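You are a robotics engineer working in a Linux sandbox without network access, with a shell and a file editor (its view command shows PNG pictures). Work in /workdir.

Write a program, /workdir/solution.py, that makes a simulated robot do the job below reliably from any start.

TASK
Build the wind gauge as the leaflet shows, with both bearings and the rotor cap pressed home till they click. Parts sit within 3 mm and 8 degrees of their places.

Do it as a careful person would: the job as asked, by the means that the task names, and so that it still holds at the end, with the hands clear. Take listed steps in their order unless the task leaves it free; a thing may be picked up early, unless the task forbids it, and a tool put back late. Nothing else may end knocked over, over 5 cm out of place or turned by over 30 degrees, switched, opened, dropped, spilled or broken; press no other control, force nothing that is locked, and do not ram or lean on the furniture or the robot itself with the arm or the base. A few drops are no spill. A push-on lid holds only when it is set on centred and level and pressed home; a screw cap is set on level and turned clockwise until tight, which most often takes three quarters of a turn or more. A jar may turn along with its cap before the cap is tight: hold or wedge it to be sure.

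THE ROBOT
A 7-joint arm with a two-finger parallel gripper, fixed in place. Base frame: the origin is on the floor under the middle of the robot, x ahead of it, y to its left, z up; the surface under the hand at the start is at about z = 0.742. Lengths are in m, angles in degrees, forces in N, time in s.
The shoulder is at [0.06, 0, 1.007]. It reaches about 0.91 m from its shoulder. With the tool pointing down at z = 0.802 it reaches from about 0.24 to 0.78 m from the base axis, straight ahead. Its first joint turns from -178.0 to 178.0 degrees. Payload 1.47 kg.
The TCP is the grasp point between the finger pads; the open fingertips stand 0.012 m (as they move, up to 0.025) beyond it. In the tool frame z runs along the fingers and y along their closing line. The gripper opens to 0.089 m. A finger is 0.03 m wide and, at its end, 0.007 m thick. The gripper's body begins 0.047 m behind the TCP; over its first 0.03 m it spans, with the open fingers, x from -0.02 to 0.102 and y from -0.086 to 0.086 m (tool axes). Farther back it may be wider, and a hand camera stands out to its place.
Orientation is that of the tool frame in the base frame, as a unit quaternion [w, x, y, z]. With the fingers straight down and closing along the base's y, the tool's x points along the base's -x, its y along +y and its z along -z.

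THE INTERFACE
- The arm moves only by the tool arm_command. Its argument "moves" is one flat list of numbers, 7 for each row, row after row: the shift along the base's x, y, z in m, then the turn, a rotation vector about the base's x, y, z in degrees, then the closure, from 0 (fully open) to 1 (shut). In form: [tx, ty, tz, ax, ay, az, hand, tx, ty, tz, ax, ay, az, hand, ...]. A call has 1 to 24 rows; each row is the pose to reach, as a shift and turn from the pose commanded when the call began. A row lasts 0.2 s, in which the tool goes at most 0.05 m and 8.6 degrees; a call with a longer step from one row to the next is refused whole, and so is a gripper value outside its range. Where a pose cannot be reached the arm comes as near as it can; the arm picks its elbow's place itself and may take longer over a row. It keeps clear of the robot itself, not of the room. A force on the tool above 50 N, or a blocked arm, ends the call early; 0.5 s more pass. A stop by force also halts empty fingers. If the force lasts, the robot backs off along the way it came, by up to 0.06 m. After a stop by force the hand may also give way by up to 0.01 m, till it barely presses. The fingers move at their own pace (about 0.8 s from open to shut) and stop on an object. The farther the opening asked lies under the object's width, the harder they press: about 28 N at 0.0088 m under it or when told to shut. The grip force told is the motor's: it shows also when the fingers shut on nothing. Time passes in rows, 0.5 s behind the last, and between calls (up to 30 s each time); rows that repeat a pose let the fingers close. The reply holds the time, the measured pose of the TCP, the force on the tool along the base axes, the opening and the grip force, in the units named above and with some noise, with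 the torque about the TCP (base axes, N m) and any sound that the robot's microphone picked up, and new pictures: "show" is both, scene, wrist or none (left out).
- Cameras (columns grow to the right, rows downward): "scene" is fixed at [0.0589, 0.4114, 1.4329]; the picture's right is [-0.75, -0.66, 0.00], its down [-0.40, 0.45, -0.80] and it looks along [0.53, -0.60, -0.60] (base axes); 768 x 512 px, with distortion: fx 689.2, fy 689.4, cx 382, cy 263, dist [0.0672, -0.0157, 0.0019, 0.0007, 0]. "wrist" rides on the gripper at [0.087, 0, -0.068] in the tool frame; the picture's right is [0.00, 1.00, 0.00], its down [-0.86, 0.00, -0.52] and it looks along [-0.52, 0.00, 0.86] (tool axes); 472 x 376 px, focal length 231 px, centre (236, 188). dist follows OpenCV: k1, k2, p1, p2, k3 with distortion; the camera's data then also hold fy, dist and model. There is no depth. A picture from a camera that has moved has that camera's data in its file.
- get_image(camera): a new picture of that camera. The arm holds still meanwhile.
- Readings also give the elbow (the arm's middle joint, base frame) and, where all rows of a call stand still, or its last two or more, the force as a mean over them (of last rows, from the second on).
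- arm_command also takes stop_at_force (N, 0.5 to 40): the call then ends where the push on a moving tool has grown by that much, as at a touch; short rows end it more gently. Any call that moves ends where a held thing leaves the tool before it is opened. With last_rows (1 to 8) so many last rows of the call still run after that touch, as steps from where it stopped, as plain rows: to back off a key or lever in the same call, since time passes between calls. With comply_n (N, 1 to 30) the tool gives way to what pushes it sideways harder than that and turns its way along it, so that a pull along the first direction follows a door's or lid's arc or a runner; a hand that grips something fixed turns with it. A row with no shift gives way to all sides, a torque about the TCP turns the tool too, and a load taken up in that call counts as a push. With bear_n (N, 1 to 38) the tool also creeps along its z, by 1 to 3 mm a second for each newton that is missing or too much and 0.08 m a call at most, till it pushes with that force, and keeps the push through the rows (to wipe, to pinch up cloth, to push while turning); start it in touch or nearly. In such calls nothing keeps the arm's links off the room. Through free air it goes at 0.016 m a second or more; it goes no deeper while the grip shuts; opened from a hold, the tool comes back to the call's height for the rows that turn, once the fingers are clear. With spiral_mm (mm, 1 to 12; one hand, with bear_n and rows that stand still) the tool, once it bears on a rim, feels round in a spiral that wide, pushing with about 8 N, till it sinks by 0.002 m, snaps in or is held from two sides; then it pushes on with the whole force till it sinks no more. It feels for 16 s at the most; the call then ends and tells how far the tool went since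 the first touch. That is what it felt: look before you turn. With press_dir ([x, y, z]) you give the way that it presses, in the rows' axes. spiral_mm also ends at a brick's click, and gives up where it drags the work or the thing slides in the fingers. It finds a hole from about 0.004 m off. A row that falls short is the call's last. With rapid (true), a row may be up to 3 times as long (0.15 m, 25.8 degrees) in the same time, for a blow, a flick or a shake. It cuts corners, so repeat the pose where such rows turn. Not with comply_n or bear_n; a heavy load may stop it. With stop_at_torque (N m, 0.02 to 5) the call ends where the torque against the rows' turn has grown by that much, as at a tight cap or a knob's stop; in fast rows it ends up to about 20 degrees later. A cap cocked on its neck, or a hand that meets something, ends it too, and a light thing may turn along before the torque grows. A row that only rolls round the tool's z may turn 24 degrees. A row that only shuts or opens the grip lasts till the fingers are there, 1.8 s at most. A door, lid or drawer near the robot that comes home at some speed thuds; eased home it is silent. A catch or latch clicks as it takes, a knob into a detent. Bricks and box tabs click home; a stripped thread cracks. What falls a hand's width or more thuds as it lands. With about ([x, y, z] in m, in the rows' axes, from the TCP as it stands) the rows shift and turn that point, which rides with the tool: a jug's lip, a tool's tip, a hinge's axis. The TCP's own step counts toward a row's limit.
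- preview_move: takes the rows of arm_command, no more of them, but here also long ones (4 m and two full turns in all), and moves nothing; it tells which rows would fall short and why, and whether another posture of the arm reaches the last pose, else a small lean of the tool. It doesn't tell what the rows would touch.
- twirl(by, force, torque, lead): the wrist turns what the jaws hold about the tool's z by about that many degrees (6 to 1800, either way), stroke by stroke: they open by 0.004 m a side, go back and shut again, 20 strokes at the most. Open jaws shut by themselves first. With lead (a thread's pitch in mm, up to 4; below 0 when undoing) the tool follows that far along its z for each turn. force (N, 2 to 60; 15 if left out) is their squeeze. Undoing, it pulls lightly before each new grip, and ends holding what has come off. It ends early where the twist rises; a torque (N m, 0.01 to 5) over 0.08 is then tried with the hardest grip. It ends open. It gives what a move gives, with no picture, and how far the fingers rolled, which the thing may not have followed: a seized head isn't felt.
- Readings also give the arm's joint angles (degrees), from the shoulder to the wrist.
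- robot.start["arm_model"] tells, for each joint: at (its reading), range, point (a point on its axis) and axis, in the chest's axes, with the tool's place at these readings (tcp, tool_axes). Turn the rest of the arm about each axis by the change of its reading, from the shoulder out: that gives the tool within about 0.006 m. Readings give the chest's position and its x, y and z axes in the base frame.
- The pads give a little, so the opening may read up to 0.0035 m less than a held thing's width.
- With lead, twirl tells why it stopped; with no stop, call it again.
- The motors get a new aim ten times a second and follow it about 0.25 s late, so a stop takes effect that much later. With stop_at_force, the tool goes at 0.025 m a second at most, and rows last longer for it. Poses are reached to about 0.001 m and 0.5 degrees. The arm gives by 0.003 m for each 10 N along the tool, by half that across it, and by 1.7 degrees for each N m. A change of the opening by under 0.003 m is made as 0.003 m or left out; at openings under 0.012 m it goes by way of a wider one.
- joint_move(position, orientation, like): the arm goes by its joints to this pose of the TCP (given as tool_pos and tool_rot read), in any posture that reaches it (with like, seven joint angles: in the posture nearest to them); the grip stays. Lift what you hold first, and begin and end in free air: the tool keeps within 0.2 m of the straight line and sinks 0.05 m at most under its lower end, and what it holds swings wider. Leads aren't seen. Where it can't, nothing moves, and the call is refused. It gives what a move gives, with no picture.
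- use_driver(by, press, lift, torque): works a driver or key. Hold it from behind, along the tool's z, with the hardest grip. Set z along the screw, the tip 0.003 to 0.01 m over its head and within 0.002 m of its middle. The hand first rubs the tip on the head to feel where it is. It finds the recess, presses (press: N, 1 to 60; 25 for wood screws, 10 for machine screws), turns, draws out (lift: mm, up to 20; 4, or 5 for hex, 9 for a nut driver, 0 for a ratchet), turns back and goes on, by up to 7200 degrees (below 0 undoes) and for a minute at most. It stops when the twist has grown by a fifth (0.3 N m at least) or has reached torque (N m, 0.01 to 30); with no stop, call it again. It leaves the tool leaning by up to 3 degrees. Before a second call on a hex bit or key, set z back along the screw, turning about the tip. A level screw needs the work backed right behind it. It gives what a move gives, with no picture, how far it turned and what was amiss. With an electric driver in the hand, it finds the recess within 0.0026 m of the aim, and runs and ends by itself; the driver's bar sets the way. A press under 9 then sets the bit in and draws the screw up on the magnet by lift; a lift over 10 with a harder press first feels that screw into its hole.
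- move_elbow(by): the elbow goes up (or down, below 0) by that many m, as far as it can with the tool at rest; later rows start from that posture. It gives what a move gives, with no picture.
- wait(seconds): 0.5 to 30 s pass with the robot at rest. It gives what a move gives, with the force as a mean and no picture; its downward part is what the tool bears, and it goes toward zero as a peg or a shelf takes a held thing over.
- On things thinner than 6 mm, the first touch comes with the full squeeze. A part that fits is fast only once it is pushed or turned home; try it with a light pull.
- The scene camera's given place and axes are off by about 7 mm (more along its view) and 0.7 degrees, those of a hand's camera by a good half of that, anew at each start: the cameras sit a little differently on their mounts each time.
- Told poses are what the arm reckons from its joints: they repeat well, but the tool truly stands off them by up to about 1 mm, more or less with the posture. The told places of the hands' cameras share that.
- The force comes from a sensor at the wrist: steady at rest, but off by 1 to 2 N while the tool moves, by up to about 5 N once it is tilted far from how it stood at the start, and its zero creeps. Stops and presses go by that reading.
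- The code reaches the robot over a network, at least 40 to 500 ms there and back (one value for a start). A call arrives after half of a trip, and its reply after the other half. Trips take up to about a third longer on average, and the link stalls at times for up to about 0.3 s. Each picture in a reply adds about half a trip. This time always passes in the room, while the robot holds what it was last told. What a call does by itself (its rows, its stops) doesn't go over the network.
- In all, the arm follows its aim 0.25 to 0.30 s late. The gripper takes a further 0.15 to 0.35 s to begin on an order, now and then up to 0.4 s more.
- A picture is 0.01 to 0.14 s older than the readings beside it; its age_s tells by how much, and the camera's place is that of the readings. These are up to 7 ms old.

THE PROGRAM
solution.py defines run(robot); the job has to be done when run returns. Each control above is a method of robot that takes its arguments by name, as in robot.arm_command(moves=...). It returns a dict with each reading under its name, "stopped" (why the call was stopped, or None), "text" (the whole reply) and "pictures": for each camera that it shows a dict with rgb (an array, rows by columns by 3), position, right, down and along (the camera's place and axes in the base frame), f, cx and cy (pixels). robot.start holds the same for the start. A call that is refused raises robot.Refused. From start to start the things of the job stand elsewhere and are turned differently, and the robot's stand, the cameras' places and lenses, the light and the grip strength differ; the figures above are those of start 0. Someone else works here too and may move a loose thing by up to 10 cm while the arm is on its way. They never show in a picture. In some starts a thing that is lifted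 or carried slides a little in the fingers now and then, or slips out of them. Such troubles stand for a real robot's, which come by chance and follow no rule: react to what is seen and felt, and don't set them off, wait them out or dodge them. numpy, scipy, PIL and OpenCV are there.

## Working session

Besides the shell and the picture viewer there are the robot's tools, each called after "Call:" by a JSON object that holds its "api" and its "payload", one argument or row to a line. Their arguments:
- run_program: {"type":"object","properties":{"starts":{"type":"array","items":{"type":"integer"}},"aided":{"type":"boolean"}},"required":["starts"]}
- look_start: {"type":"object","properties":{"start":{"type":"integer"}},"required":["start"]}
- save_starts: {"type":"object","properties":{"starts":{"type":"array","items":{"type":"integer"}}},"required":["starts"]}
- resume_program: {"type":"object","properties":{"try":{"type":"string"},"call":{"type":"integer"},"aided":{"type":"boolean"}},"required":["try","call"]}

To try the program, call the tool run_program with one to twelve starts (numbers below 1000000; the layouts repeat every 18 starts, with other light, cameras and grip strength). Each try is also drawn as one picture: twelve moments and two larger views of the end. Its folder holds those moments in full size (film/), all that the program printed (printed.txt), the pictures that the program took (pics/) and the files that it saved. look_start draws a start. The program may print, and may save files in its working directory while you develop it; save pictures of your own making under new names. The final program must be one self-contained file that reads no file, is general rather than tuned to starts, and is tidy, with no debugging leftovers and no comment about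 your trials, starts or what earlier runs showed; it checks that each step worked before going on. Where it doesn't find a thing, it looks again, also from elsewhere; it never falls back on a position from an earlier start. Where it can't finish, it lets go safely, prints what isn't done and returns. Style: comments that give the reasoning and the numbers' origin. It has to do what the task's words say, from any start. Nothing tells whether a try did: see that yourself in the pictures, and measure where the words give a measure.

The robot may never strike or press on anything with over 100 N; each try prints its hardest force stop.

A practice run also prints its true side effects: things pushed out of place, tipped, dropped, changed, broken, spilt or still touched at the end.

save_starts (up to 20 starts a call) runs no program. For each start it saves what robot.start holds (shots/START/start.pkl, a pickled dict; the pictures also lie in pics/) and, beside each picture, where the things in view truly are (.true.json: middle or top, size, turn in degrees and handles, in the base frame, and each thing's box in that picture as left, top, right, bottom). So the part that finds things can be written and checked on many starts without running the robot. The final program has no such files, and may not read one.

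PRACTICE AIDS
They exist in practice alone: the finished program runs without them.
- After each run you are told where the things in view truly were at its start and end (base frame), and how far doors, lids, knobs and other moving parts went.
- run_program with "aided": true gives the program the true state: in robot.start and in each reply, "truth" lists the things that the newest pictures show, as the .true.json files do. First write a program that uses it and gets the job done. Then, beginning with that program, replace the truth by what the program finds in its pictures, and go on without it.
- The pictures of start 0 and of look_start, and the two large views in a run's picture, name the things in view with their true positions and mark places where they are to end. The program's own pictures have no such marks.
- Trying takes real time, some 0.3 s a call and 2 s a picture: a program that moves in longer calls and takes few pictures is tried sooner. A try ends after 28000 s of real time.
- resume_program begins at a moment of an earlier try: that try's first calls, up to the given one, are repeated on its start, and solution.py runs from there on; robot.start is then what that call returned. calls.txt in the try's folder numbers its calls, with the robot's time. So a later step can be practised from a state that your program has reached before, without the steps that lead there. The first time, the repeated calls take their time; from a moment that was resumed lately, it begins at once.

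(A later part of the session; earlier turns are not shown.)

```bash
cd /workdir && cat src/f_job.py
```

```text
# ---------------------------------------------------------------- the job

MOST_STRETCH = 0.642  # leaves the elbow bent by about 16 degrees
SEEN = 0.5            # likeness from which a thing counts as found; real ones score 0.65 to 0.95
SHOWN = 0.4           # support from which a thing is where it is expected; chance edges give 0.3


class Kind:
    """What is known about one sort of thing; lengths are given in mm.

    spots: points that show its tone. period: the turn after which it looks the same again (0 if round).
    levels: heights over the table at which its origin may rest. width: between the fingers.
    pinch: where the fingertips end on it. travel: how far it goes into its seat.
    top: for what has to be pressed home, the height of the face to press on.
    waist and rests: for a part that can be picked up again after a fall, the height of the middle of its
    rim or bar, and the tilts at which it can lie.
    """

    def __init__(self, name, shape, tone, spots, period, levels,
                 width=0, pinch=(0, 0, 0), travel=0, top=0, waist=0, rests=()):
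        self.name, self.shape, self.tone, self.period, self.rests = name, shape, tone, period, rests
        self.spots, self.levels, self.pinch = np.array(spots) * MM, np.array(levels) * MM, np.array(pinch) * MM
        self.width, self.travel, self.top, self.waist = width * MM, travel * MM, top * MM, waist * MM

    def without_spin(self, doubt):
        """No picture tells a round thing's turn about its axis."""
        return (*doubt[:5], doubt[5] if self.period else 0)


WRIST = wrist_shape()
FLOORS = (4, 0, 13)  # a tray's floor, the table, the stand's plate
VANE_SHAFT, VANE_BAR = 0.0094, 0.013  # widths; the bar is 12 mm square, and 14 mm high at the tail
STAND = Kind('stand', stand_shape(), pale, [(x, 0, 62) for x in (0, -60, -30, 30, 60)], 180, [0])
BEARING = Kind('bearing', bearing_shape(), steel, [(0, 0, 14)], 0, FLOORS,
               width=30, pinch=(0, 0, 6), travel=4, top=14, waist=7, rests=(0, 90, 180))
HUB = Kind('hub', hub_shape(), black, [(0, 0, 0), (18, 0, -4), (-9, 16, -4), (-9, -16, -4)], 120, [52],
           width=48, pinch=(0, 0, -19), travel=25, waist=-8, rests=(0, 55, 138))
SCOOP = Kind('scoop', scoop_shape(), black, [(45, 6, 5), (55, 12, 5), (66, 6, 5), (30, 0, 5), (0, 0, 5)], 360, [20],
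             width=12, pinch=(17, 0, 2.5), travel=11.6)
CAP = Kind('cap', cap_shape(), orange, [(0, 0, 15)], 0, FLOORS,
           width=30, pinch=(0, 0, 3.5), travel=6.5, top=16, waist=7, rests=(0, 90, 180))
VANE = Kind('vane', vane_shape(), black, [(x, 0, 12) for x in (0, -40, -20, 20, 40, 60, 78)], 360, [35],
            width=24, pinch=(0, 0, 1.5), travel=25, waist=11.9, rests=(0, 90, 180, 270))
FIN = Kind('fin', fin_shape(), orange, [(14, 0, 25), (-10, 0, 7), (18, 0, 7), (18, 0, 48), (32, 0, 48)], 360, [16],
           width=3, pinch=(12, 0, 10), travel=9.5)


class Step:
    """One part's place: seat is its pose in its parent's frame once it is set in."""

    def __init__(self, name, kind, parent, seat):
        self.name, self.kind, self.parent, self.seat = name, kind, parent, seat


# The leaflet's steps 2 to 7. Bearings and cap stop 1 mm short of home until they are pressed.
STEPS = [Step('rotor bearing', BEARING, 'stand', shift(-0.110, 0, 0.088)),
         Step('vane bearing', BEARING, 'stand', shift(0.110, 0, 0.088)),
         Step('hub', HUB, 'stand', shift(-0.110, 0, 0.1195)),
         Step('first scoop', SCOOP, 'hub', shift(0.0135)),
         Step('second scoop', SCOOP, 'hub', turn(z=-120) @ shift(0.0135)),
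         Step('third scoop', SCOOP, 'hub', turn(z=120) @ shift(0.0135)),
         Step('cap', CAP, 'hub', shift(z=0.0115)),
         Step('vane', VANE, 'stand', shift(0.110, 0, 0.1030)),
         Step('fin', FIN, 'vane', shift(0.0623, 0, 0.0181))]
STEP_NAMED = {step.name: step for step in STEPS}

# Rounds of overview pictures, as (distance from the shoulder, azimuth) of the spot under the camera.
# They show 0.4 m to either side, so the hand can stay over the middle of the bench and away from the walls.
SWEEPS = [[(0.60, 25), (0.60, -8), (0.60, -40)],
          [(0.44, -45), (0.44, -8), (0.44, 30)],
          [(0.68, 18), (0.68, -14), (0.68, -33)]]


def within_reach(tool, limit=0.63):
    """The pose, drawn in toward the shoulder as far as the arm's length demands."""
    inward = unit((SHOULDER - tool[:3, 3]) * [1, 1, 0])
    for _ in range(200):
        if stretch(tool) <= limit:
            break
        tool = shift(*2 * MM * inward) @ tool
    return tool


def at_height(tool, z):
    return shift(z=z - tool[2, 3]) @ tool


def ahead_of(tool):
    """The level direction from the fingers toward the camera."""
    return unit(tool[:3, 0] * [1, 1, 0])


def level(pose):
    return upright(pose[:3, 3], yaw_of(pose))


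def lowest(shape, pose):
    return apply(pose, shape.corners())[:, 2].min()


def apart(a, b):
    """The distance between places as seen from above."""
    return np.linalg.norm((a - b)[..., :2], axis=-1)


def around(place, radius):
    return lambda places: apart(places, place) < radius


def pad_places(slant, *stances):
    """Places of the fingertips against a round part's middle that hold it well and stay 1.5 mm off the ground.

    The pads touch its rim along a line 12 mm long that slants against the fingers. Each stance is a lean
    and the height of the part's middle. Yields how many mm of that line a place misses, and the place.
    """
    line = np.arange(-5.5, 6)[:, None] * [np.sin(np.radians(slant)), -np.cos(np.radians(slant))]
    leans, heights = np.radians([lean for lean, _ in stances]), np.array([height for _, height in stances]) / MM
    for across in (-10, -5, 0, 5, 10):
        room = np.min((heights - 1.5 + across * np.sin(leans) - 15 * np.abs(np.sin(leans))) / np.cos(leans))
        for deep in {min(room, 1), min(room, 6)}:
            missed = np.sum((np.abs(line[:, 0] - across) > 12.5) | (line[:, 1] > deep - 1))
            if missed <= 7:
                yield missed, shift(across * MM, 0, deep * MM)


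def ways_to_lay(kind, pose):
    """Ways to take a round part at that pose and lay it down at the origin: upright, on its side or upside down.

    The fingers close level and across the part's axis, so a change of their lean tips the part. Between
    -30 and 60 degrees of lean the hand clears the table, which allows a quarter turn in one go.
    Yields how poor the hold is, the width gripped, and the tool's pose for taking and for laying down.
    """
    centre, tilt = apply(pose, kind.waist * UP), tilt_of(pose)
    above = centre[2] - lowest(kind.shape, pose)
    heights = {rest: -lowest(kind.shape, turn(y=rest) @ shift(z=-kind.waist)) for rest in kind.rests}
    toward, leans = np.degrees(np.arctan2(pose[1, 2], pose[0, 2])), range(-30, 71, 10)
    if abs(wrap(tilt, 90)) < 8:
        tilt = 90 * round(tilt / 90)
    lies = [(toward, tilt), (toward + 180, -tilt)] if tilt % 180 else product(range(0, 360, 10), {tilt, -tilt})
    # The hub's rim stands so high that it can also be taken askew, which brings more of the table into reach.
    skews = (0, -20, 20, -40, 40) if kind is HUB and tilt % 180 else (0,)
    for (side, tipped), lean, rest, skew in product(lies, leans, heights, skews):
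        new_lean = lean + tipped - np.copysign(rest, tipped)
        least, most = (0, 40) if kind is HUB and rest == 0 else (-30, 60)
        if least <= new_lean <= most:
            askew = shift(*centre) @ turn(*skew * pose[:3, 2]) @ tool_pose([0, 0, 0], side, lean)
            room = above - abs(askew[2, 1]) * (kind.width / 2 + 0.013)
            for missed, tips in pad_places(lean + tipped, (lean, room), (new_lean, heights[rest])):
                hold = tips @ shift(z=-finger_tip(kind.width))
                yield (missed + abs(tips[0, 3]) / (8 * MM) + abs(skew) / 10, kind.width,
                       askew @ hold, tool_pose(heights[rest] * UP, 180, new_lean) @ hold)
    if tilt == 90 and kind.top:  # it may have rolled against something, which leaves only its faces free
        for side, lean, across in product((toward + 90, toward - 90), leans, (-5, 0, 5)):
            hold = shift(across * MM, 0, -finger_tip(kind.top))
            if across * lean >= 0 or abs(lean) < 40:
                yield (abs(across) / 8, kind.top,
                       tool_pose(centre, side, lean) @ hold, tool_pose(heights[90] * UP, 90) @ hold)


def ways_to_lay_vane(pose):
    """As ways_to_lay. From its back the vane is turned on its side by the shaft, and otherwise brought upright.

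    For that the pads fit on its bar behind the nose or on the tail, best with the camera on the shaft's side.
    Where room or reach are lacking, it is first carried into the open and laid down as it lay before.
    """
    if tilt_of(pose) > 135:
        as_before = shift(z=0.0194) @ turn(z=90) @ turn(x=180)
        tips = shift(z=-finger_tip(VANE_SHAFT))
        for way in (-1, 1):  # the pads' corners stay 3 mm off the boss at first and off the table at last
            hold = shift(0, 0.004 * way, -0.0105) @ turn(x=30 * way) @ turn(z=90 * way) @ tips
            yield 0, VANE_SHAFT, pose @ hold, tool_pose(0.016 * UP, 180, 60) @ tips
    else:
        roll = 180 if tilt_of(pose) < 45 else np.copysign(90, pose[2, 1])
        as_before = shift(z=VANE.width / 2) @ turn(x=roll)
        for along, side, lean in product((-0.034, 0.060), (0, 180), (0, -12, 12, -24, 24)):
            tips = shift(along, 0, VANE.waist) @ turn(x=roll) @ shift(z=(4.5 - abs(lean) / 6) * MM)
            hold = tips @ turn(z=side) @ turn(y=lean) @ shift(z=-finger_tip(VANE_BAR))
            # The last joint's stop lets a level hand have its camera only on the right.
            laid = np.eye(4) if hold[2, 1] < 0.5 else as_before
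            yield abs(along) / 0.01 + 10 * (inv(hold)[0, 3] < 0), VANE_BAR, pose @ hold, laid @ hold
    for poor, hold in holds_on_shaft(pose) if tilt_of(pose) > 45 else ():
        end = as_before @ hold
        yield poor, VANE_SHAFT, pose @ hold, turn(z=180 * (end[1, 0] < 0)) @ end  # the camera away from the robot


def holds_on_shaft(pose):
    """Level holds on a lying vane's shaft that clear its boss and the ground; they allow leans up to 50 degrees.

    Yields how poor the hold is, and the tool's pose in the vane's frame.
    """
    hand, ground = hand_shape(VANE_SHAFT + 6 * MM), lowest(VANE.shape, pose)
    for spin, slant in product(range(0, 360, 30), range(-140, 141, 10)):
        attitude = shift(z=-0.02) @ turn(z=spin) @ turn(y=slant)
        x_up, y_up, z_up = (pose @ attitude)[2, :3]
        if abs(y_up) > 0.2 or not -5 < np.degrees(np.arctan2(x_up, -z_up)) < 55:
            continue
        for across, deep in product(range(-10, 11, 5), (3, 8, 14)):
            hold = attitude @ shift(across * MM, 0, deep * MM - finger_tip(VANE_SHAFT))
            room = min(lowest(hand, pose @ hold) - ground, hand.distance(apply(inv(hold), VANE.shape.points)))
            if room > 2 * MM:
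                yield 10 + (abs(across) - deep) / 4, hold


class Bench:
    """What is known of the table and of the gauge on it, and how to get about and look there."""

    def __init__(self, robot):
        self.arm = Arm(robot)
        self.mount = np.eye(4)  # the hand camera's true pose in the frame of its told one
        self.table = 0.742      # the task's figure, until the stand has been measured
        self.built = {}         # the stand and the parts on it, by name
        self.held = None        # the part that was gripped last
        self.overviews = []

    # ---- getting about

    def gauge_points(self):
        return np.vstack([apply(body.pose, np.vstack([body.shape.points, body.shape.corners()]))
                          for body in self.built.values()])

    def gauge_top(self):
        return self.gauge_points()[:, 2].max() if self.built else self.table

    def safe_height(self):
        """The TCP's height for crossing the bench. A part is carried low, 25 mm over the gauge."""
        if self.arm.holding is None:
            return max(self.gauge_top(), self.table + 0.14) + 0.05
        return self.gauge_top() + 0.025 + self.arm.aim[2, 3] - lowest(self.held.shape, self.arm.aim @ self.held.pose)

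    def clearance(self, shape, pose):
        """How far a shape at that pose stays from the gauge."""
        corners = apply(pose, shape.corners())
        return min(shape.distance(apply(inv(pose), self.gauge_points())),
                   *(body.shape.distance(apply(inv(body.pose), corners)) for body in self.built.values()))

    def on_bench(self, places):
        """Which places lie in the working area: a tray's width and a bit to either side of the stand."""
        x, y, _ = apply(inv(self.built['stand'].pose), places).T
        return (np.abs(x) < 0.52) & (np.abs(y + 0.1) < 0.35) & (apart(places, SHOULDER) < 0.92)

    def free_spot(self):
        """A pose on the bare table in front of the stand, clear of the rotor by half the hand's width."""
        return self.built['stand'].pose @ shift(y=-0.18)

    def rise(self, height):
        if self.arm.aim[2, 3] < height - 5 * MM:
            self.arm.travel(within_reach(at_height(self.arm.aim, height), MOST_STRETCH))

    def tip_hand(self, goal, height):
        """Change between a hanging and a level hand, over the free spot and by way of pointing to the left.

        That puts the wrist joint 76 mm above the level hand. Tipped straight ahead, it would hang down to the table.
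        """
        arm, place = self.arm, shift(*self.free_spot()[:2, 3], height)
        hanging = tool_pose([0, 0, 0], split_pose(goal if lies_level(goal) else arm.aim)[5])
        left = turn(*70 * unit((place[:3, 3] - SHOULDER) * [1, 1, 0])) @ hanging
        way = (hanging, left, shift(*-goal[:3, 3]) @ goal) if lies_level(goal) else (left, hanging)
        self.rise(height)
        for attitude in way:
            arm.travel(place @ attitude)
            print('  tip', arm.reply['joint angles'])  # DBG
        if arm.reply['joint angles'][5] < 10:
            raise Trouble('the wrist has bent the wrong way')

    def go_over(self, goal):
        """Rise, cross at a safe height and come down to the goal."""
        arm, height = self.arm, self.safe_height()
        swing = np.linalg.norm(rotvec(goal @ inv(arm.aim)))
        if apart(goal[:3, 3], arm.aim[:3, 3]) > 0.05 or swing > 20:
            self.rise(height)
            if lies_level(goal) != lies_level(arm.aim):
                self.tip_hand(goal, height + 0.08)
            if arm.twisted() and not lies_level(goal):
                self.rise(height + 0.08)
                with suppress(Trouble):  # if that is refused, the straight way is still open
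                    arm.swing_to(within_reach(at_height(goal, height + 0.08)))
            if goal[2, 3] < height - 5 * MM:
                arm.travel(within_reach(at_height(goal, height), MOST_STRETCH))
        arm.travel(goal)

    def viewpoint(self, target, distance, side=0.0, lean=31.0):
< truncated lines 284-732 >
...nd is VANE:  # too long to stay on the gauge; on its shaft or its back it tips toward either end
            tilts = [turn(x=roll) for roll in kind.rests] + [turn(y=pitch) for pitch in (-16, 16, 167, 193)]
            floors = floors[:1] + 3 * MM
        rests = [shift(z=floor - lowest(kind.shape, tilt)) @ tilt
                 for tilt in tilts for floor in floors[floors < self.gauge_top()]]

        def possible(places):
            borne = (places[:, 2] < self.table + 0.05) | (gauge.query(places, distance_upper_bound=0.03)[0] < 0.03)
            return wanted(places) & borne

        others = self.places[kind] + [body.middle() for body in self.built.values() if body.shape is kind.shape]
        found, doubt = [], (3, 3, 3, 8, 8, 8)
        for score, body in locate(kind, rests, views, self.mount, possible, self.built.values(), doubt, hints):
            shown = max(len(visible_edges(body, view, self.mount)[0]) for view in views) / len(kind.shape.points)
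            sunk = lowest(kind.shape, body.pose) < self.table - 0.015
            if shown > 0.35 and not sunk and all(np.linalg.norm(body.middle() - other) > 0.01 for other in others):
                if kind.tone is black:  # it may lie among dark things, so its tone counts for less than its edges
                    score /= 0.7 if kind is VANE else 1  # the most that its bright shaft and nose allow
                    score = np.cbrt(score * support(body, views, self.mount, self.built.values()) ** 2)
                found.append((score, body))
        print('  fallen', sorted([round(s, 2) for s, _ in found])[:-5:-1], end='')  # DBG
        return sorted(found, key=lambda pair: -pair[0])

    def find_fallen(self, kind, place):
        """The part and views of it: first where it was last, then all over, then under the gauge's ends."""
        if np.linalg.norm(self.gauge_points() - place, axis=1).min() > 0.02:
            place = np.array([*place[:2], self.table])
        ends = [apply(self.built['stand'].pose, [x, 0, 0]) for x in (-0.09, 0.09)]
        searches = [(self.look_round, spot, around(spot, 0.2)) for spot in (place, *ends)]
        searches[1:1] = [(self.survey, sweep, self.on_bench) for sweep in SWEEPS]
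        for look, where, wanted in searches:
            views = look(where)
            if where is place:
                self.refit_gauge(views, 'stand')
            likely = [pair for pair in self.locate_fallen(kind, views, wanted) if pair[0] > SHOWN]
            for _, part in sorted(likely, key=lambda pair: apart(pair[1].middle(), place) - pair[0])[:3]:
                well_seen = where is place and np.linalg.norm(part.middle() - place) < 0.05
                close = views if well_seen else self.look_round(part.middle())
                hints = [part.pose @ shift(z=kind.waist) @ turn(x=roll) @ shift(z=-kind.waist)
                         for roll in (0, -20, 20, 90, 180, 270)]  # rolled over, a part looks much the same
                found = self.locate_fallen(kind, close, around(part.middle(), 0.04), hints)
                score, part = found[0] if found else (0, None)
                if score > (SHOWN if part and np.linalg.norm(part.middle() - place) < 0.01 else SEEN):
                    truth(self.arm, kind.name, part.pose); print('  tilt', round(tilt_of(part.pose)), apply(inv(self.built['stand'].pose), part.middle()).round(3))  # DBG
                    return part, close
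        raise Hopeless(f'the {kind.name} was not found again')

    def on_free_spot(self, part):
        return apart(part.middle(), self.free_spot()[:3, 3]) < 0.05

    def plan_turn(self, kind, part, views, blocked):
        """The width and the tool's pose for taking a fallen part, and its pose once laid on the free spot."""
        spot, floor = self.free_spot(), lowest(kind.shape, part.pose)
        share, choices = clutter(part, views, self.mount), []
        for poor, width, grasp, end in ways_to_lay_vane(part.pose) if kind is VANE else ways_to_lay(kind, part.pose):
            laid = spot @ end @ inv(grasp) @ part.pose
            side, lean = split_pose(grasp)[5], 180 - tilt_of(grasp)
            swing = side - bearing_of(grasp[:3, 3])
            if self.on_free_spot(part):
                cost = tilt_of(laid) + abs(swing - 90) / 10  # in the open; a sideways lean suits the wrist best
            else:
                x, y, _ = apply(grasp, finger_tip(width) * UP)
                crowded = share(upright([x, y, floor + 4 * MM], side), width)
                cost = tilt_of(laid) / 9 + lean / 2 + abs(swing) / 30 + 600 * crowded
            cost += 2 * poor + sum(50 * (grasp[:3, 1] @ pose[:3, 1]) ** 8 for pose in blocked)
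            cost += sum(50 * np.exp(-np.linalg.norm(rotvec(grasp @ inv(pose))) / 20) for pose in blocked)
            if abs(swing) < 155 and (lean < 65 or abs(swing) > 45):  # a flat hand straight ahead hangs the wrist low
                choices.append((cost, width, grasp, laid))
        hands = {width: hand_shape(width + 0.012) for width in {choice[1] for choice in choices}}
        for cost, width, grasp, laid in sorted(choices, key=lambda choice: choice[0]):
            way = [shift(z=up) @ grasp @ shift(z=-back)
                   for back, up in ((0, 0), (0.02, 0), (0.045, 0), (0.07, 0), (0.07, 0.03), (0.07, 0.06))]
            if (all(stretch(tool) < MOST_STRETCH for tool in way[:4])
                    and all(self.clearance(hands[width], tool) > 2 * MM for tool in way)
                    and all(self.clearance(WRIST, tool) > 6 * MM for tool in way)
                    and all(self.clearance(kind.shape, tool @ inv(grasp) @ part.pose) > 0 for tool in way[1:])):
                print('  turn', round(cost), round(width * 1000), split_pose(grasp)[3:].round(), (apply(inv(grasp), part.middle()) / MM).round(), round(tilt_of(laid)))  # DBG
                return width, grasp, laid
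        raise Hopeless(f'the fingers cannot get at the {kind.name}')

    def take_fallen(self, kind, part, width, grasp):
        """Go in and out along the fingers, since the part may lie under the gauge."""
        arm, held, back = self.arm, inv(grasp) @ part.pose, grasp @ shift(z=-0.07)
        arm.grip(width + 0.012)
        self.go_over(within_reach(at_height(back, max(back[2, 3], self.safe_height())), MOST_STRETCH))
        arm.travel(back, stop_at_force=8)
        try:
            arm.travel(grasp @ shift(z=-0.03), stop_at_force=6)
            fit([(part, (1, 1, 0.3, 0, 0, 0))], [arm.look()], self.mount, self.built.values(), reaches=(3, 2, 2, 1.5))
            truth(arm, kind.name, part.pose)  # DBG
            arm.rest(3)
            grasp, free = part.pose @ inv(held), arm.force
            if arm.move(grasp, stop_at_force=4):  # a tray's rim leaves just enough of a flat part to hold
                short = apply(inv(arm.tool) @ part.pose, kind.waist * UP)[2] - finger_tip(width)
                if short > 4.5 * MM or width == VANE_SHAFT:
                    raise Trouble('something is in the way of the fingers')
                arm.nudge(-1.5 * MM * grasp[:3, 2])
            self.close_on(kind, part.pose, width)
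            arm.nudge(-0.01 * grasp[:3, 2])
            print('  turn weight', (free - arm.force)[2].round(2))  # DBG
            if (free - arm.force)[2] > 1.6:  # a part weighs under 0.5 N, a tray 2.5 N
                arm.nudge(0.01 * grasp[:3, 2])
                arm.grip(width + 0.012)
                raise Trouble('something else was caught in the fingers too')
        finally:
            arm.travel(back, step=0.008)

    def recover(self, kind, place, up):
        """Stand a fallen part upright on the free spot, turning it over as often as it takes.

        A bearing's faces look alike, so up tells which way its upper face is taken to point.
        Hub and vane cannot stand on their shafts, so they stay in the hand.
        """
        blocked, before = [], place  # the grasps that failed where the part lay before
        for _ in range(14):
            part, views = self.find_fallen(kind, place)
            if kind is BEARING and part.pose[:3, 2] @ up < 0:
                part.pose = part.pose @ shift(z=kind.top) @ turn(x=180)
            if kind is HUB:
                spun = [part.pose @ turn(z=spin) for spin in range(0, kind.period, 6)]
                fit_best(part, spun, (1, 1, 1, 3, 3, 5), views, self.mount, self.built.values())
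            in_holder = kind is VANE and tilt_of(part.pose) < 3
            if in_holder or (kind.top and tilt_of(part.pose) < 15 and self.on_free_spot(part)):
                self.places[kind].insert(0, part.middle())
                return
            if np.linalg.norm(part.middle() - before) > 0.01:
                blocked = []
            if len(blocked) == 8:
                break
            width, grasp, laid = self.plan_turn(kind, part, views, blocked)
            blocked.append(grasp)
            self.arm.last_held = before = part.middle()
            try:
                self.take_fallen(kind, part, width, grasp)
                blocked, up = [], UP  # should it fall now, either face may end up on top
                if kind in (HUB, VANE) and tilt_of(laid) < 15:
                    return
                self.set_down(kind, laid)
                up = laid[:3, 2]
            except Trouble as trouble:
                print(f'Picking up the {kind.name}: {trouble}.')
            self.let_go(kind)
            place = self.arm.last_held
        raise Hopeless(f'the {kind.name} could not be stood upright')

    def place_sideways(self, step):
        """Set in a vane that was taken off its side, and so is held from above and below.

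        The level hand has to come from the robot. Hence the vane goes in askew or reversed, and is then turned round.
        """
        x, y, _ = self.seated(step, self.held.pose)[0][:3, 2]
        # 22 degrees off the line from the shoulder keep the rolled-over forearm 30 degrees from its stop.
        heading = bearing_of(apply(self.built[step.parent].pose, step.seat[:3, 3])) + 22
        askew = Step(step.name, VANE, step.parent, step.seat @ turn(z=heading - np.degrees(np.arctan2(y, x))))
        self.place(askew)
        self.let_go(VANE)
        if self.inspect(askew):
            self.true_up(step, step)

    # ---- the steps

    def do(self, step):
        """Set the step's part in, see that it sits, and press it home if it has to click."""
        arm, kind = self.arm, step.kind
        arm.sounds = []
        astray, up = None, UP  # astray: about where the part has come to lie, anyhow
        for attempt in range(8):
            try:
                if astray is not None:
                    self.recover(kind, astray, up)
                    astray = None
                if arm.holding is None:
                    arm.last_held = None
                    self.pick(step)
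                if kind is VANE and abs(self.held.pose[1, 2]) > 0.7:
                    self.place_sideways(step)
                else:
                    self.place(step)
            except Trouble as trouble:
                print(f'{step.name}: {trouble}.')
                dump(self)  # DBG
                self.let_go(kind)
            if arm.last_held is None:
                if kind.rests and attempt > 0 and astray is None:
                    astray, self.places[kind] = [*self.places[kind], self.free_spot()[:3, 3]][0], []
            elif not self.inspect(step):
                if kind.rests:
                    astray, up = arm.last_held, UP
                else:
                    self.places[kind].insert(0, arm.last_held)
            elif not kind.top or self.press(step) or self.press(step):
                arm.grip(FULL_WIDTH)
                return
            else:  # a bearing that lies upside down does not click
                print(f'{step.name}: no click, so it is taken out again.')
                arm.grip(FULL_WIDTH)
                astray, up = self.built.pop(step.name).middle(), -UP
        raise Hopeless(f'the {step.name} could not be set in')

    def true_up(self, step, handle):
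        """Rotor and vane spin freely. Turn one by the handle step's part if it is not as the leaflet shows."""
        # A degree moves a scoop by 0.9 mm and the fin by 1.3 mm, of the 3 mm allowed; the arm turns to 0.5 degrees.
        for tolerance in np.linspace(1, 2, 12):
            views = self.look_closely(self.family(step.name)[-1].middle())
            if not self.refit_gauge(views, 'stand'):
                self.find_gauge_again()
                continue
            self.respin(step.name, views)
            pose = self.built[step.name].pose
            # A reversed vane is turned clockwise, so that the camera passes on the side away from the robot.
            off = wrap(yaw_of(self.built['stand'].pose) - yaw_of(pose), step.kind.period)
            off -= 360 * (off > 130)
            print('  true up', step.name, round(off, 1), [round(support(b, views, self.mount, self.built.values()), 2) for b in self.family(step.name)])  # DBG
            if abs(off) < tolerance:
                return views
            part = self.built[handle.name]
            tool = level(part.pose) @ self.plan_grasp(handle, part, views)
            self.arm.grip(handle.kind.width + 0.018)
            self.go_over(within_reach(shift(z=0.07) @ tool, MOST_STRETCH))
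            self.arm.travel(tool, stop_at_force=6)
            self.arm.grip(0)
            axle, off = shift(*pose[:3, 3]), np.clip(off, -40, 40)
            self.arm.send([axle @ turn(z=angle) @ inv(axle) @ tool for angle in np.linspace(0, off, 12)])
            self.note_pose(step.name, pose @ turn(z=off))
            self.let_go(handle.kind)
        raise Trouble(f'the {step.name} could not be turned into line')

    def build(self):
        self.find_stand()
        for step in STEPS:
            print('==', step.name, self.arm.reply['clock'])  # DBG
            self.do(step)
            self.done.append(step)
        for name, handle in (('hub', 'cap'), ('vane', 'vane')):
            views = self.true_up(STEP_NAMED[name], STEP_NAMED[handle])
            for step in STEPS:
                if step.parent == name and not self.sits(step, views) and not self.inspect(step):
                    self.done.remove(step)

    def withdraw(self):
        """Leave the hand empty, open and well clear, over the bare table."""
        waiting = [step.kind for step in STEPS if step not in self.done]
        self.let_go(waiting[0] if waiting else FIN)
        if self.built:
            self.go_over(self.viewpoint(self.free_spot()[:3, 3], 0.44, lean=28))


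def run(robot):
    builder = Builder(robot)
    for stage in (builder.build, builder.withdraw):
        try:
            stage()
        except (Trouble, Hopeless) as trouble:
            print(f'Stopped: {trouble}.')
    undone = [step.name for step in STEPS if step not in builder.done]
    print(f'Not done: {", ".join(undone)}.' if undone else 'All parts of the wind gauge are in place.')
```

View /workdir/runs/056_start384/film.png

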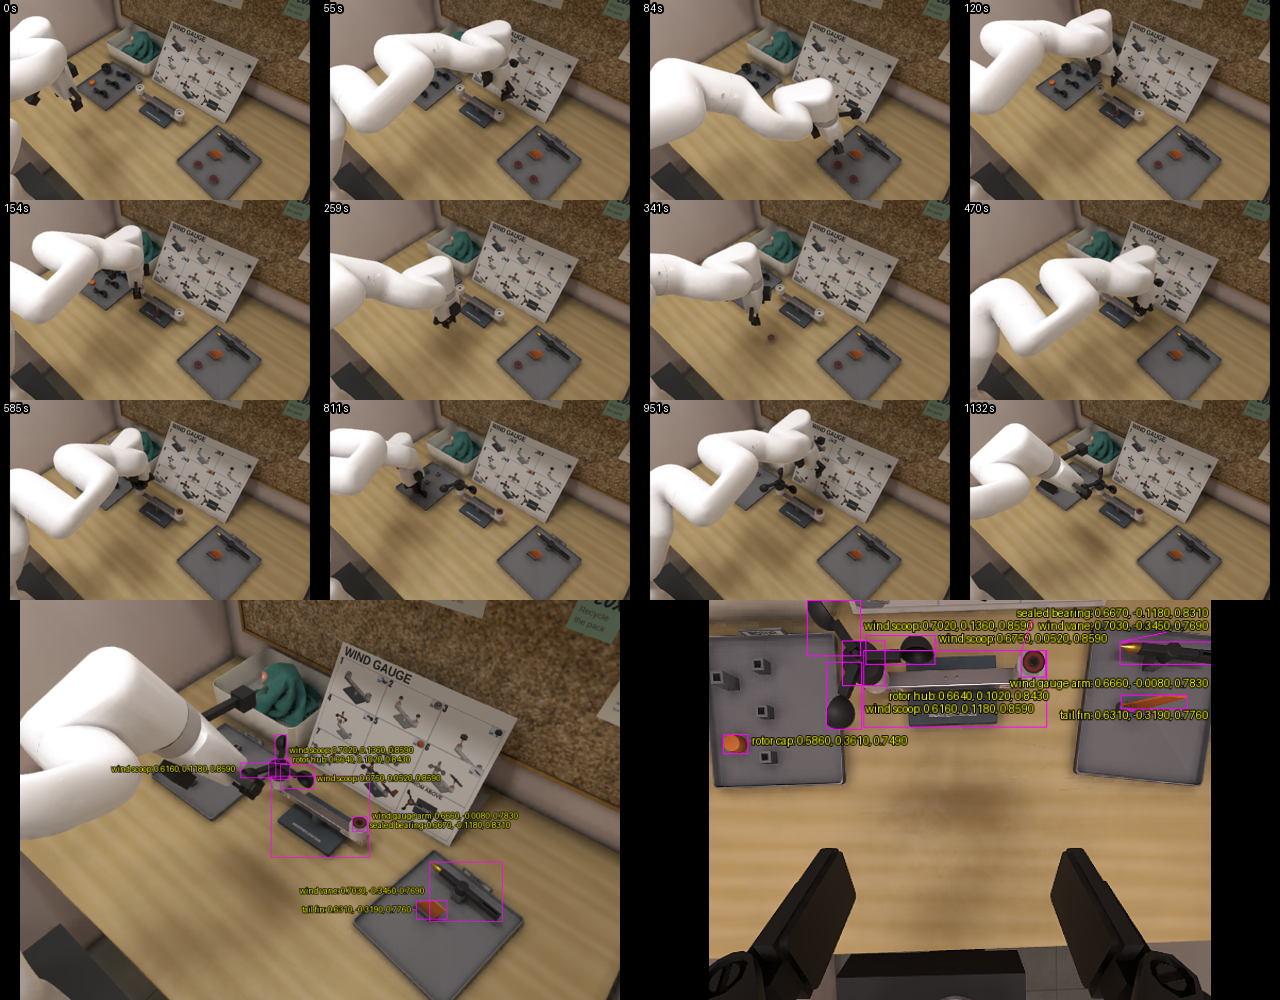

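```bash
cd /workdir && sed -n 283,520p src/f_job.py
```

```text
    def viewpoint(self, target, distance, side=0.0, lean=31.0):
        """A pose that aims the camera at the target; side counts from the direction away from the robot.

        The camera is tipped by 31 degrees on the hand, so with that lean it looks straight down.
        """
        tool = tool_pose([0, 0, 0], bearing_of(target) + side, lean)
        return within_reach(shift(*(target - apply(tool @ self.arm.lens, [0, 0, distance]))) @ tool)

    def look_at(self, target, distance, side=0.0, lean=31.0):
        self.go_over(self.viewpoint(target, distance, side, lean))
        return self.arm.look()

    def look_twice(self, place):
        """Two views from either side of a place, so that heights show and nothing is seen only edge-on."""
        frame = upright([*place[:2], self.table], bearing_of(place))
        height = max(self.safe_height() - self.table, 0.19) + 0.10
        return [self.look_at(apply(frame, [-0.09, y, 0]), height, lean=14) for y in (0.08, -0.08)]

    def look_closely(self, place):
        return [self.look_at(place, 0.19, side, lean) for side, lean in ((-60, 20), (0, 5))]

    def look_round(self, place):
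        """Slanting views from four sides, so that some see past the gauge; the TCP stays 4 cm above that."""
        distance = (self.gauge_top() + 0.04 - self.arm.lens[2, 3] - place[2]) / self.arm.lens[2, 2]
        return [self.look_at(place, max(distance, 0.18), side, 0) for side in (-130, -45, 45, 130)]

    def spot_on_table(self, distance, azimuth):
        return apply(upright([*SHOULDER[:2], self.table], azimuth), [distance, 0, 0])

    def survey(self, sweep):
        self.overviews = [self.look_at(self.spot_on_table(*spot), 0.42, lean=28) for spot in sweep]
        return self.overviews

    # ---- the stand

    def find_stand(self):
        self.arm.grip(FULL_WIDTH)
        self.arm.swing_to(self.viewpoint(self.spot_on_table(*SWEEPS[0][0]), 0.42, lean=28))
        for sweep in SWEEPS:
            self.survey(sweep)
            found = []
            for view in self.overviews:  # one by one, since they do not agree before the camera is calibrated
                for pose in search(STAND, [shift(z=self.table)], view, self.mount, around(SHOULDER, 0.9), 3, 6):
                    stand = Body(STAND.shape, pose)
                    fit([(stand, (8, 8, 15, 0, 0, 4))], [view], self.mount, reaches=(6, 5, 4, 3, 3, 2, 2))
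                    shown = len(visible_edges(stand, view, self.mount)[0]) / len(STAND.shape.points)
                    found.append((support(stand, [view], self.mount) * min(shown / 0.4, 1), stand))
            print('stand', [round(s, 2) for s, _ in found])  # DBG
            for score, stand in sorted(found, key=lambda pair: -pair[0])[:1]:
                # The SPEED end is the left one for someone who faces the leaflet from the robot's side.
                if wrap(yaw_of(stand.pose) - bearing_of(stand.pose[:3, 3])) > 0:
                    stand.pose = stand.pose @ turn(z=180)
                if score > SEEN and self.calibrate(stand.pose):
                    return
        raise Trouble('the stand was not found')

    def calibrate(self, rough):
        """Views of the stand from all round give its pose and the camera's true place on the hand."""
        spots = [(0, 0.25, 0, 25), (-0.08, 0.18, 80, 0), (-0.08, 0.19, 150, -20), (0.08, 0.18, 0, 0),
                 (0.08, 0.18, -80, 10), (0.06, 0.19, -150, -15), (0, 0.24, -70, 45)]
        taken = [(abs(side), self.look_at(apply(rough, [x, 0, 0.092]), distance, side, lean))
                 for x, distance, side, lean in spots]
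        views = [view for _, view in sorted(taken, key=lambda pair: pair[0])]
        for guess in ((0, 0), (0.009, 0), (-0.009, 0), (0, 0.009), (0, -0.009)):
            stand, mount = Body(STAND.shape, rough), shift(*guess)
            free = [(stand, (10, 10, 10, 0, 0, 5))]
            fit(free, views[:1], mount, reaches=(12, 8, 6, 4, 3))
            for count in range(2, len(views) + 1):  # like views first: they disagree least while the mount is off
                mount = fit(free, views[:count], mount, reaches=(12, 8, 5, 3), mount_doubt=(3, 3, 3, 0.15, 0.15, 0.15))
            mount = fit(free, views, mount, mount_doubt=(5, 5, 5, 0.6, 0.6, 0.6))
            scores = [support(stand, [view], mount) for view in views]
            print('mount', show(mount), 'stand', show(stand.pose), np.round(scores, 2)); truth(self.arm, 'arm', stand.pose)  # DBG
            if min(scores) > max(SHOWN, 0.55 * max(scores)):
                self.mount, self.table, self.built['stand'] = mount, stand.pose[2, 3], stand
                return True
        return False

    def family(self, name):
        """A built thing and all that sits on it."""
        children = [step.name for step in STEPS if step.parent == name and step.name in self.built]
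        return [self.built[name], *(body for child in children for body in self.family(child))]

    def note_pose(self, name, pose):
        change = pose @ inv(self.built[name].pose)
        for body in self.family(name):
            body.pose = change @ body.pose

    def refit(self, name, doubt, views, extra=()):
        """Measure a built thing anew; returns how well it shows in the last view that has enough of it in sight."""
        body = Body(self.built[name].shape, self.built[name].pose)
        scene = [*extra, *(other for other in self.built.values() if other is not self.built[name])]
        telling = [view for view in views if len(visible_edges(body, view, self.mount, scene)[0]) > 100]
        fit([(body, doubt)], views, self.mount, scene)
        score = support(body, telling[-1:] or views, self.mount, scene)
        print('  ', name, round(score, 2), len(telling), ((body.pose - self.built[name].pose)[:2, 3] / MM).round(1), end='')  # DBG
        if score > SHOWN and telling:
            self.note_pose(name, body.pose)
        return score

    def refit_gauge(self, views, name, extra=()):
        """Measure the stand and then the named thing on it; False if that is not where it was."""
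        score = self.refit('stand', (3, 3, 0.3, 0, 0, 2), views, extra)
        if name != 'stand':
            score = self.refit(name, (1.5, 1.5, 0.3, 2, 2, 5), views, extra)
        return score > SHOWN

    def find_gauge_again(self):
        """The stand is loose and may have been moved, and rotor and vane may have spun on it."""
        before = self.built['stand'].pose
        views = self.look_twice(before[:3, 3])
        found = locate(STAND, [shift(z=self.table)], views, self.mount, around(before[:3, 3], 0.2))
        if not found or found[0][0] < SHOWN:
            raise Trouble('the stand is no longer to be seen')
        pose = level(found[0][1].pose)
        self.note_pose('stand', pose @ turn(z=180 * (abs(yaw_of(pose @ inv(before))) > 90)))
        for name in {'hub', 'vane'} & set(self.built):
            self.respin(name, views)

    def respin(self, name, views):
        """Find the turn of the hub or the vane in its bearing; what sits on it shows that best."""
        pose, period = self.built[name].pose, STEP_NAMED[name].kind.period
        whole = Body(Shape(), pose)
        for body in self.family(name):
            whole.shape.include(body.shape, inv(pose) @ body.pose)
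        starts = [pose @ turn(z=spin) for spin in np.arange(-period / 2, period / 2, 3)]
        fit_best(whole, starts, (1.5, 1.5, 0.3, 2, 2, 5), views, self.mount, ())
        self.note_pose(name, whole.pose)
        print('  respin', name, round(yaw_of(whole.pose @ inv(pose)), 1), round(support(whole, views, self.mount), 2))  # DBG


class Builder(Bench):
    def __init__(self, robot):
        super().__init__(robot)
        self.places = {}        # for each kind, where loose ones were seen
        self.taken_from = None  # the held part's pose before it was lifted
        self.gripped = None     # its pose in the fingers at that time
        self.done = []

    # ---- taking a part

    def locate(self, kind, views, wanted):
        leans = (0, -8, 8) if kind is FIN else (0,)  # the fin has that much play in its holder
        rests = [shift(z=self.table + height) @ turn(x=lean) for height in kind.levels for lean in leans]
        return locate(kind, rests, views, self.mount, wanted, self.built.values())

    def find(self, kind):
        """A loose part of that kind and the views that show it: first where one was seen, then all over."""
        for sweep in (None, *SWEEPS):
            if sweep:
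                self.survey(sweep)
            if sweep or kind not in self.places:
                found = self.locate(kind, self.overviews, self.on_bench)[:4]
                print('  places', [round(s, 2) for s, _ in found])  # DBG
                # Of like parts the farthest comes first: it needs a lean that only the first seats allow.
                order = [(score < 0.8 * found[0][0], -np.hypot(*body.middle()[:2]), tuple(body.middle()))
                         for score, body in found if score > 0.35]
                self.places[kind] = [np.array(place) for _, _, place in sorted(order)]
            while self.places[kind]:
                place = self.places[kind].pop(0)
                views = self.look_twice(place)
                found = self.locate(kind, views, around(place, 0.16))
                print('  found', [round(s, 2) for s, _ in found[:5]], end='')  # DBG
                parts = [body for score, body in found if score > max(SEEN, 0.7 * found[0][0])]
                if parts:
                    parts.sort(key=lambda body: -np.hypot(*body.middle()[:2]))
                    self.places[kind][:0] = [body.middle() for body in parts]
                    return min(parts, key=lambda body: apart(body.middle(), place)), views
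        raise (Trouble if kind.rests else Hopeless)(f'no upright {kind.name} was found')

    def seated(self, step, held):
        """The tool's pose with the part, held as given, in its seat; and the way out of the seat."""
        seat = self.built[step.parent].pose @ step.seat
        spare = bearing_of(seat[:3, 3]) - split_pose(seat @ inv(held))[5]  # the turn that would face the camera outward
        if step.kind.period:
            spare -= wrap(spare, step.kind.period)
        return seat @ turn(z=spare) @ inv(held), seat[:3, 2]

    def plan_grasp(self, step, part, views):
        """The tool's pose in the part's frame: as upright as the arm's reach allows, here and at the seat."""
        kind = step.kind
        if kind is SCOOP:
            choices = [(abs(lean), 180, lean) for lean in range(-39, 40, 3)]
        elif kind is FIN:
            choices = [(abs(lean + 6), 180, lean) for lean in range(-24, 13, 3)]
            choices += [(20 + abs(lean), 0, lean) for lean in range(-12, 40, 3)]
        elif kind is VANE:
            choices = [(lean + side ** 2 / 4, side, lean) for lean in range(0, 52, 3) for side in (0, 6, 12, 22)]
        else:
            share, choices = clutter(part, views, self.mount), []
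            for off in (0,) if kind is HUB else range(-90, 91, 15):
                side = bearing_of(part.pose[:3, 3]) + off - yaw_of(part.pose)
                cost = abs(off) / 10 + 600 * share(level(part.pose) @ upright(4 * MM * UP, side))
                choices += [(cost + abs(lean - 9 * (kind is HUB)), side, lean) for lean in range(0, 43, 3)]
        for _, side, lean in sorted(choices):
            # A leaning pad's corner dips, and on the vane's boss that corner has to stay near the middle.
            dip = 0.013 * abs(np.sin(np.radians(lean)))
            pinch = kind.pinch + apply(turn(z=side), [dip * (kind is VANE), 0, dip])
            grasp = tool_pose(pinch, side, lean) @ shift(z=-finger_tip(kind.width))
            ends = level(part.pose) @ grasp, self.seated(step, inv(grasp))[0]
            if any(stretch(shift(z=z) @ tool) > MOST_STRETCH for tool in ends for z in (0, 0.04)):
                continue
            if min(self.clearance(WRIST, tool) for tool in ends) > 13 * MM:
                print('  grasp', round(side), lean, [round(stretch(e), 3) for e in ends], [round(self.clearance(WRIST, e), 3) for e in ends])  # DBG
                return grasp
        raise Trouble(f'the {kind.name} is out of reach')

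    def close_on(self, kind, pose, width):
        """Shut the fingers on a part at that pose, and check by their opening that they have it."""
        arm = self.arm
        arm.grip(0)
        if abs(arm.width - width + 0.5 * MM) > 2 * MM:
            arm.grip(max(arm.width + 4 * MM, width + 0.012))
            raise Trouble(f'the fingers did not close on the {kind.name}')
        arm.holding, self.taken_from = arm.width, pose
        held = inv(arm.tool) @ pose
        self.gripped = shift(y=-apply(held, kind.waist * UP)[1]) @ held  # the fingers centre it
        self.held = Body(kind.shape, self.gripped, held=True)
        emptied = Body(kind.shape, pose).middle()
        self.places[kind] = [place for place in self.places[kind] if apart(place, emptied) > 0.03]
        inhand(self, kind, self.held, arm.look(), 'grip')  # DBG

    def pick(self, step):
        """Find a part for this step and grip it."""
        arm, kind = self.arm, step.kind
        part, views = self.find(kind)
        truth(arm, kind.name, part.pose)  # DBG
        grasp = self.plan_grasp(step, part, views)
        self.go_over(within_reach(shift(z=0.07) @ level(part.pose) @ grasp, MOST_STRETCH))
        arm.grip(kind.width + 0.018)
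        doubt = np.r_[1.5, 1.5, 1.5, np.multiply((1, 1, 2), kind.period > 0)]
        if kind is FIN:  # from here on it is seen edge-on, which tells nothing of its place within its plane
            doubt *= (0, 1, 0, 1, 0, 1)
        sideways = doubt * (1, 1, 0.07, 1, 1, 1)  # only several views tell a height
        for heights in ((0.03, 0), (0,)):  # it may be moved until the last moment, so look before each move
            views.append(arm.look())
            fit([(part, sideways)], views[-1:], self.mount)
            if likeness(kind, part, views[-1:], self.mount) < 0.3:
                raise Trouble(f'the {kind.name} is not where it was')
```

```bash
cd /workdir && sed -n 520,735p src/f_job.py
```

```text
                raise Trouble(f'the {kind.name} is not where it was')
            fit([(part, doubt)], views, self.mount)
            fit([(part, sideways)], views[-1:], self.mount, reaches=(3, 2, 2, 1.5))
            print('  near', round(likeness(kind, part, views[-1:], self.mount), 2), end=''); truth(arm, kind.name, part.pose)  # DBG
            for height in heights:
                arm.travel(shift(z=height) @ level(part.pose) @ grasp, stop_at_force=6)
        arm.trim(level(part.pose) @ grasp, 0.4 * MM, 3)
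        if kind is VANE and grasp[0, 1] > np.sin(np.radians(15)):
            # So far askew the pads meet the bar and hold badly. Turn the vane in its holder and begin again.
            arm.grip(0)
            arm.travel(level(part.pose) @ turn(z=12) @ grasp, swing=2)
            self.let_go(kind)
            self.pick(step)
        else:
            self.close_on(kind, level(part.pose), kind.width)

    def track(self, kind, view):
        """Measure anew how the part sits in the fingers, in which it may have slid down by several mm.

        One camera tells a shift along its line of sight badly, so the place as seen from above is kept.
        The fin is seen edge-on, where a slide looks like a shift along it; its depth is felt when it goes in.
        """
        pitch = {FIN: 0.2, SCOOP: 0.4}.get(kind, 1.5)
        doubt = kind.without_spin((0.1, 0.5, 0.1 if kind is FIN else 2, 0.5, pitch, 4 if kind is HUB else 1))
        down = (self.held.pose @ self.held.pivot())[:3, 2]
        starts = [shift(*slide * MM * down) @ self.held.pose @ turn(z=spin)
                  for slide in ((0,) if kind is FIN else (0, 2, 4, 6, 8, -2))
                  for spin in {HUB: (0, -6, 6), VANE: (0, -3, 3)}.get(kind, (0,))]
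        fit_best(self.held, starts, doubt, [view], self.mount, self.built.values())
        risen = (inv(self.gripped) @ self.held.pose)[2, 3]  # nothing slides upward, but the grip was 1.5 mm in doubt
        self.held.pose = self.held.pose @ shift(z=min(1.5 * MM - risen, 0))
        inhand(self, kind, self.held, view, 'over')  # DBG

    # ---- setting it in

    def line_up(self, step):
        """Hover over the seat, measuring part and seat in the same pictures; False if the seat has gone."""
        views = []
        stops = [(0.03, 0), (0.022, 0)] if step.kind is FIN else [(0.02, 0), (0.006, 0)]  # the fin may hang 20 mm low
        if step.kind in (VANE, FIN):  # these hide what they go into, so the first look is from beside and behind it
            stops.insert(0, (stops[0][0], 0.04))
        for gap, aside in stops:
            goal, axis = self.seated(step, self.held.pose)
            away = -aside * (self.built['stand'].pose[:3, 1] + ahead_of(goal))
            self.go_over(shift(*axis * (step.kind.travel + gap) + away) @ goal)
            views.append(self.arm.look())
            if not self.refit_gauge(views, step.parent, [self.held]):
                return False
            self.track(step.kind, views[-1])
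        return True

    def insert(self, kind, goal, axis):
        """Feel the part into its seat; True if it went all the way."""
        arm = self.arm
        start = shift(*axis * (kind.travel + (20 if kind is FIN else 2) * MM)) @ goal
        arm.travel(start)
        arm.trim(start)
        arm.rest(4)
        free = arm.force
        if kind is FIN:
            start = shift(*axis * (kind.travel + 4 * MM)) @ goal
            if not arm.move(start, step=0.7 * MM, stop_at_force=2):
                arm.trim(start)
        out = ''  # DBG
        stuck, deepest = 0, np.inf
        for _ in range(60):
            force = arm.force - free
            push = force @ axis
            side = force - push * axis
            miss = (arm.tool - goal)[:3, 3]
            left = miss @ axis
            out += f' {np.round(miss / MM, 1)}F{force.round(1)}' if np.linalg.norm(force) > 1.2 else ' .'  # DBG
            if push > 3 and left < 1.5 * MM:
                print('  in', out)  # DBG
                return True
            stuck += push > 2.5
            if left < deepest - 0.3 * MM:
                stuck, deepest = 0, left
            if stuck > 4 or left < -8 * MM:
                break
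            give = unit(side) * min(0.35 * MM * max(np.linalg.norm(side) - 0.4, 0), 0.7 * MM)
            entered = kind.travel - left > 3 * MM
            down = np.clip(left, 1.2 * MM, 4 * MM) if entered and push < 1 else 1.2 * MM
            arm.nudge(give - axis * (down if push < 3 else 0))
        print('  FAILED' if left > min(kind.travel / 2, 5 * MM) else '  SHORT', out)  # DBG
        # A part that has slid in the fingers arrives early.
        if kind is FIN:
            return push > 2.5 and (left < 4 * MM or self.in_slot())
        return push > 2.5 and left < min(kind.travel / 2, 5 * MM)

    def in_slot(self):
        """Whether the held fin's tab is in the slot: eased up by half its length, it still cannot move lengthwise."""
        arm, seated = self.arm, self.arm.aim
        along = (seated @ self.held.pose)[:3, 0]
        arm.travel(shift(z=FIN.travel / 2) @ seated)
        arm.rest(3)
        free = arm.force
        for _ in range(7):  # slot and bearing leave about 2 mm of play
            arm.nudge(-0.7 * MM * along)
            print('  slot', (arm.force - free).round(1), end='')  # DBG
            if (arm.force - free) @ along > 1.3:
                arm.travel(seated, step=0.002)
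                return True
        return False

    def place(self, step):
        arm, kind = self.arm, step.kind
        arm.travel(shift(z=0.04) @ arm.aim, step=0.006)
        # The chamfers catch 1.2 mm. What the pictures leave most in doubt is the place along the line of sight.
        pecks = (0, 0), (0, 0), (0, 0), (-1.3, 0), (1.3, 0), (0, 1.3), (0, -1.3), (-2.6, 0), (2.6, 0)
        for count, (ahead, across) in enumerate(pecks):
            if count == 2:  # two misses: the seat may not be where it is thought to be
                self.find_gauge_again()
            if not self.line_up(step):
                self.find_gauge_again()
                continue
            goal, axis = self.seated(step, self.held.pose)
            offset = (ahead * ahead_of(goal) + across * np.cross(ahead_of(goal), UP)) * MM
            if self.insert(kind, shift(*offset) @ goal, axis):
                self.release(kind)
                return
        raise Trouble(f'the {step.name} does not go in')

    def release(self, kind):
        arm = self.arm
        arm.nudge(1.5 * MM * UP)  # takes off the push
        arm.grip(arm.width + 0.012)
        arm.travel(arm.aim @ shift(z=-0.06 if kind is FIN else -0.03), step=0.01)

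    def set_down(self, kind, pose):
        goal = pose @ inv(self.held.pose)
        self.go_over(shift(z=0.04) @ goal)
        self.insert(kind, goal, UP)
        self.release(kind)

    def let_go(self, kind):
        """Put a part that is still held back where it came from, and take the open hand up."""
        arm = self.arm
        try:
            if arm.holding is not None:
                self.set_down(kind, self.taken_from)
        except Trouble as trouble:
            print(f'Putting the {kind.name} back: {trouble}.')
        if arm.closure == 1:
            arm.grip(arm.width + 0.012)
        self.rise(self.safe_height())
        arm.grip(FULL_WIDTH)

    def sits(self, step, views):
        """Whether the views show the step's part in its seat; if so it is noted as built."""
        kind, seat = step.kind, self.built[step.parent].pose @ step.seat
        self.built.pop(step.name, None)
        part, doubt = Body(kind.shape, seat), kind.without_spin((2, 2, 1, 3, 3, 5))
        spins = range(-30, 31, 3) if kind in (HUB, VANE) else (0,)  # these turn freely in their bearings
        fit_best(part, [seat @ turn(z=spin) for spin in spins], doubt, views, self.mount, self.built.values())
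        fit([(part, doubt)], views, self.mount, self.built.values())
        off = inv(seat) @ part.pose
        score = likeness(kind, part, views, self.mount, self.built.values())
        print('  result', show(off), round(score, 2), end=''); truth(self.arm, step.kind.name, part.pose)  # DBG
        if score > SHOWN and np.linalg.norm(off[:3, 3]) < 3 * MM and tilt_of(off) < (12 if kind is SCOOP else 8):
            self.built[step.name] = part
        return step.name in self.built

    def inspect(self, step):
        self.arm.grip(FULL_WIDTH)
        for _ in range(2):
            part = Body(step.kind.shape, self.built[step.parent].pose @ step.seat)
            views = self.look_closely(part.middle())
            if self.refit_gauge(views, step.parent, [part]):
                break
            self.find_gauge_again()
        return self.sits(step, views)

    def press(self, step):
        """Push a bearing or the cap home with the shut fingertips; True once it has clicked."""
        arm, part = self.arm, self.built[step.name]

        def over(gap):
            top = apply(part.pose, step.kind.top * UP)
            return tool_pose(top + (finger_tip(0) + gap) * UP, bearing_of(top))

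        arm.grip(0)
        self.go_over(over(0.03))
        if not self.refit_gauge([arm.look()], 'stand'):
            self.find_gauge_again()
            self.go_over(over(0.03))
        start = over(2 * MM)
        inward, across = unit((SHOULDER - start[:3, 3]) * [1, 1, 0]), self.built['stand'].pose[:3, 1]
        arm.travel(start, step=0.01)
        arm.rest(3)
        free = arm.force
        arm.nudge(-3 * MM * UP)
        for _ in range(12):
            force = arm.force - free
            if 'snap' in ' '.join(arm.sounds) or force[2] > 40 or np.linalg.norm((start - arm.tool)[:3, 3]) > 8 * MM:
                break
            # The loaded arm creeps outward, which is made up for. Along the gauge the fingers do not give way:
            # the housings overhang the plate, and their friction keeps the stand from tipping.
            arm.nudge(0.15 * MM * (force @ across) * across + (3 if force[2] < 30 else 1.5) * MM * (0.2 * inward - UP))
        print('  press', force.round(0), arm.sounds, ((arm.tool - start)[:3, 3] / MM).round(1))  # DBG
        arm.travel(start, step=0.005)
        arm.travel(shift(z=0.03) @ start)
        return 'snap' in ' '.join(arm.sounds)

    # ---- a part that has fallen

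    def locate_fallen(self, kind, views, wanted, hints=()):
        """As locate, but for a part that may lie at any tilt, and on the gauge as well as beside it."""
        gauge = cKDTree(self.gauge_points())
        tilts = [turn(x=angle) for angle in (0, 25, 52, 90, 135, 155, 180) if angle <= 90 or kind is not BEARING]
        # Table or tray, the stand's plate, arm and housings, a bearing, the rotor.
        floors = self.table + MM * np.array([2, 13, 62, 90, 101, 125])
        if kind is VANE:  # too long to stay on the gauge; on its shaft or its back it tips toward either end
            tilts = [turn(x=roll) for roll in kind.rests] + [turn(y=pitch) for pitch in (-16, 16, 167, 193)]
            floors = floors[:1] + 3 * MM
        rests = [shift(z=floor - lowest(kind.shape, tilt)) @ tilt
```

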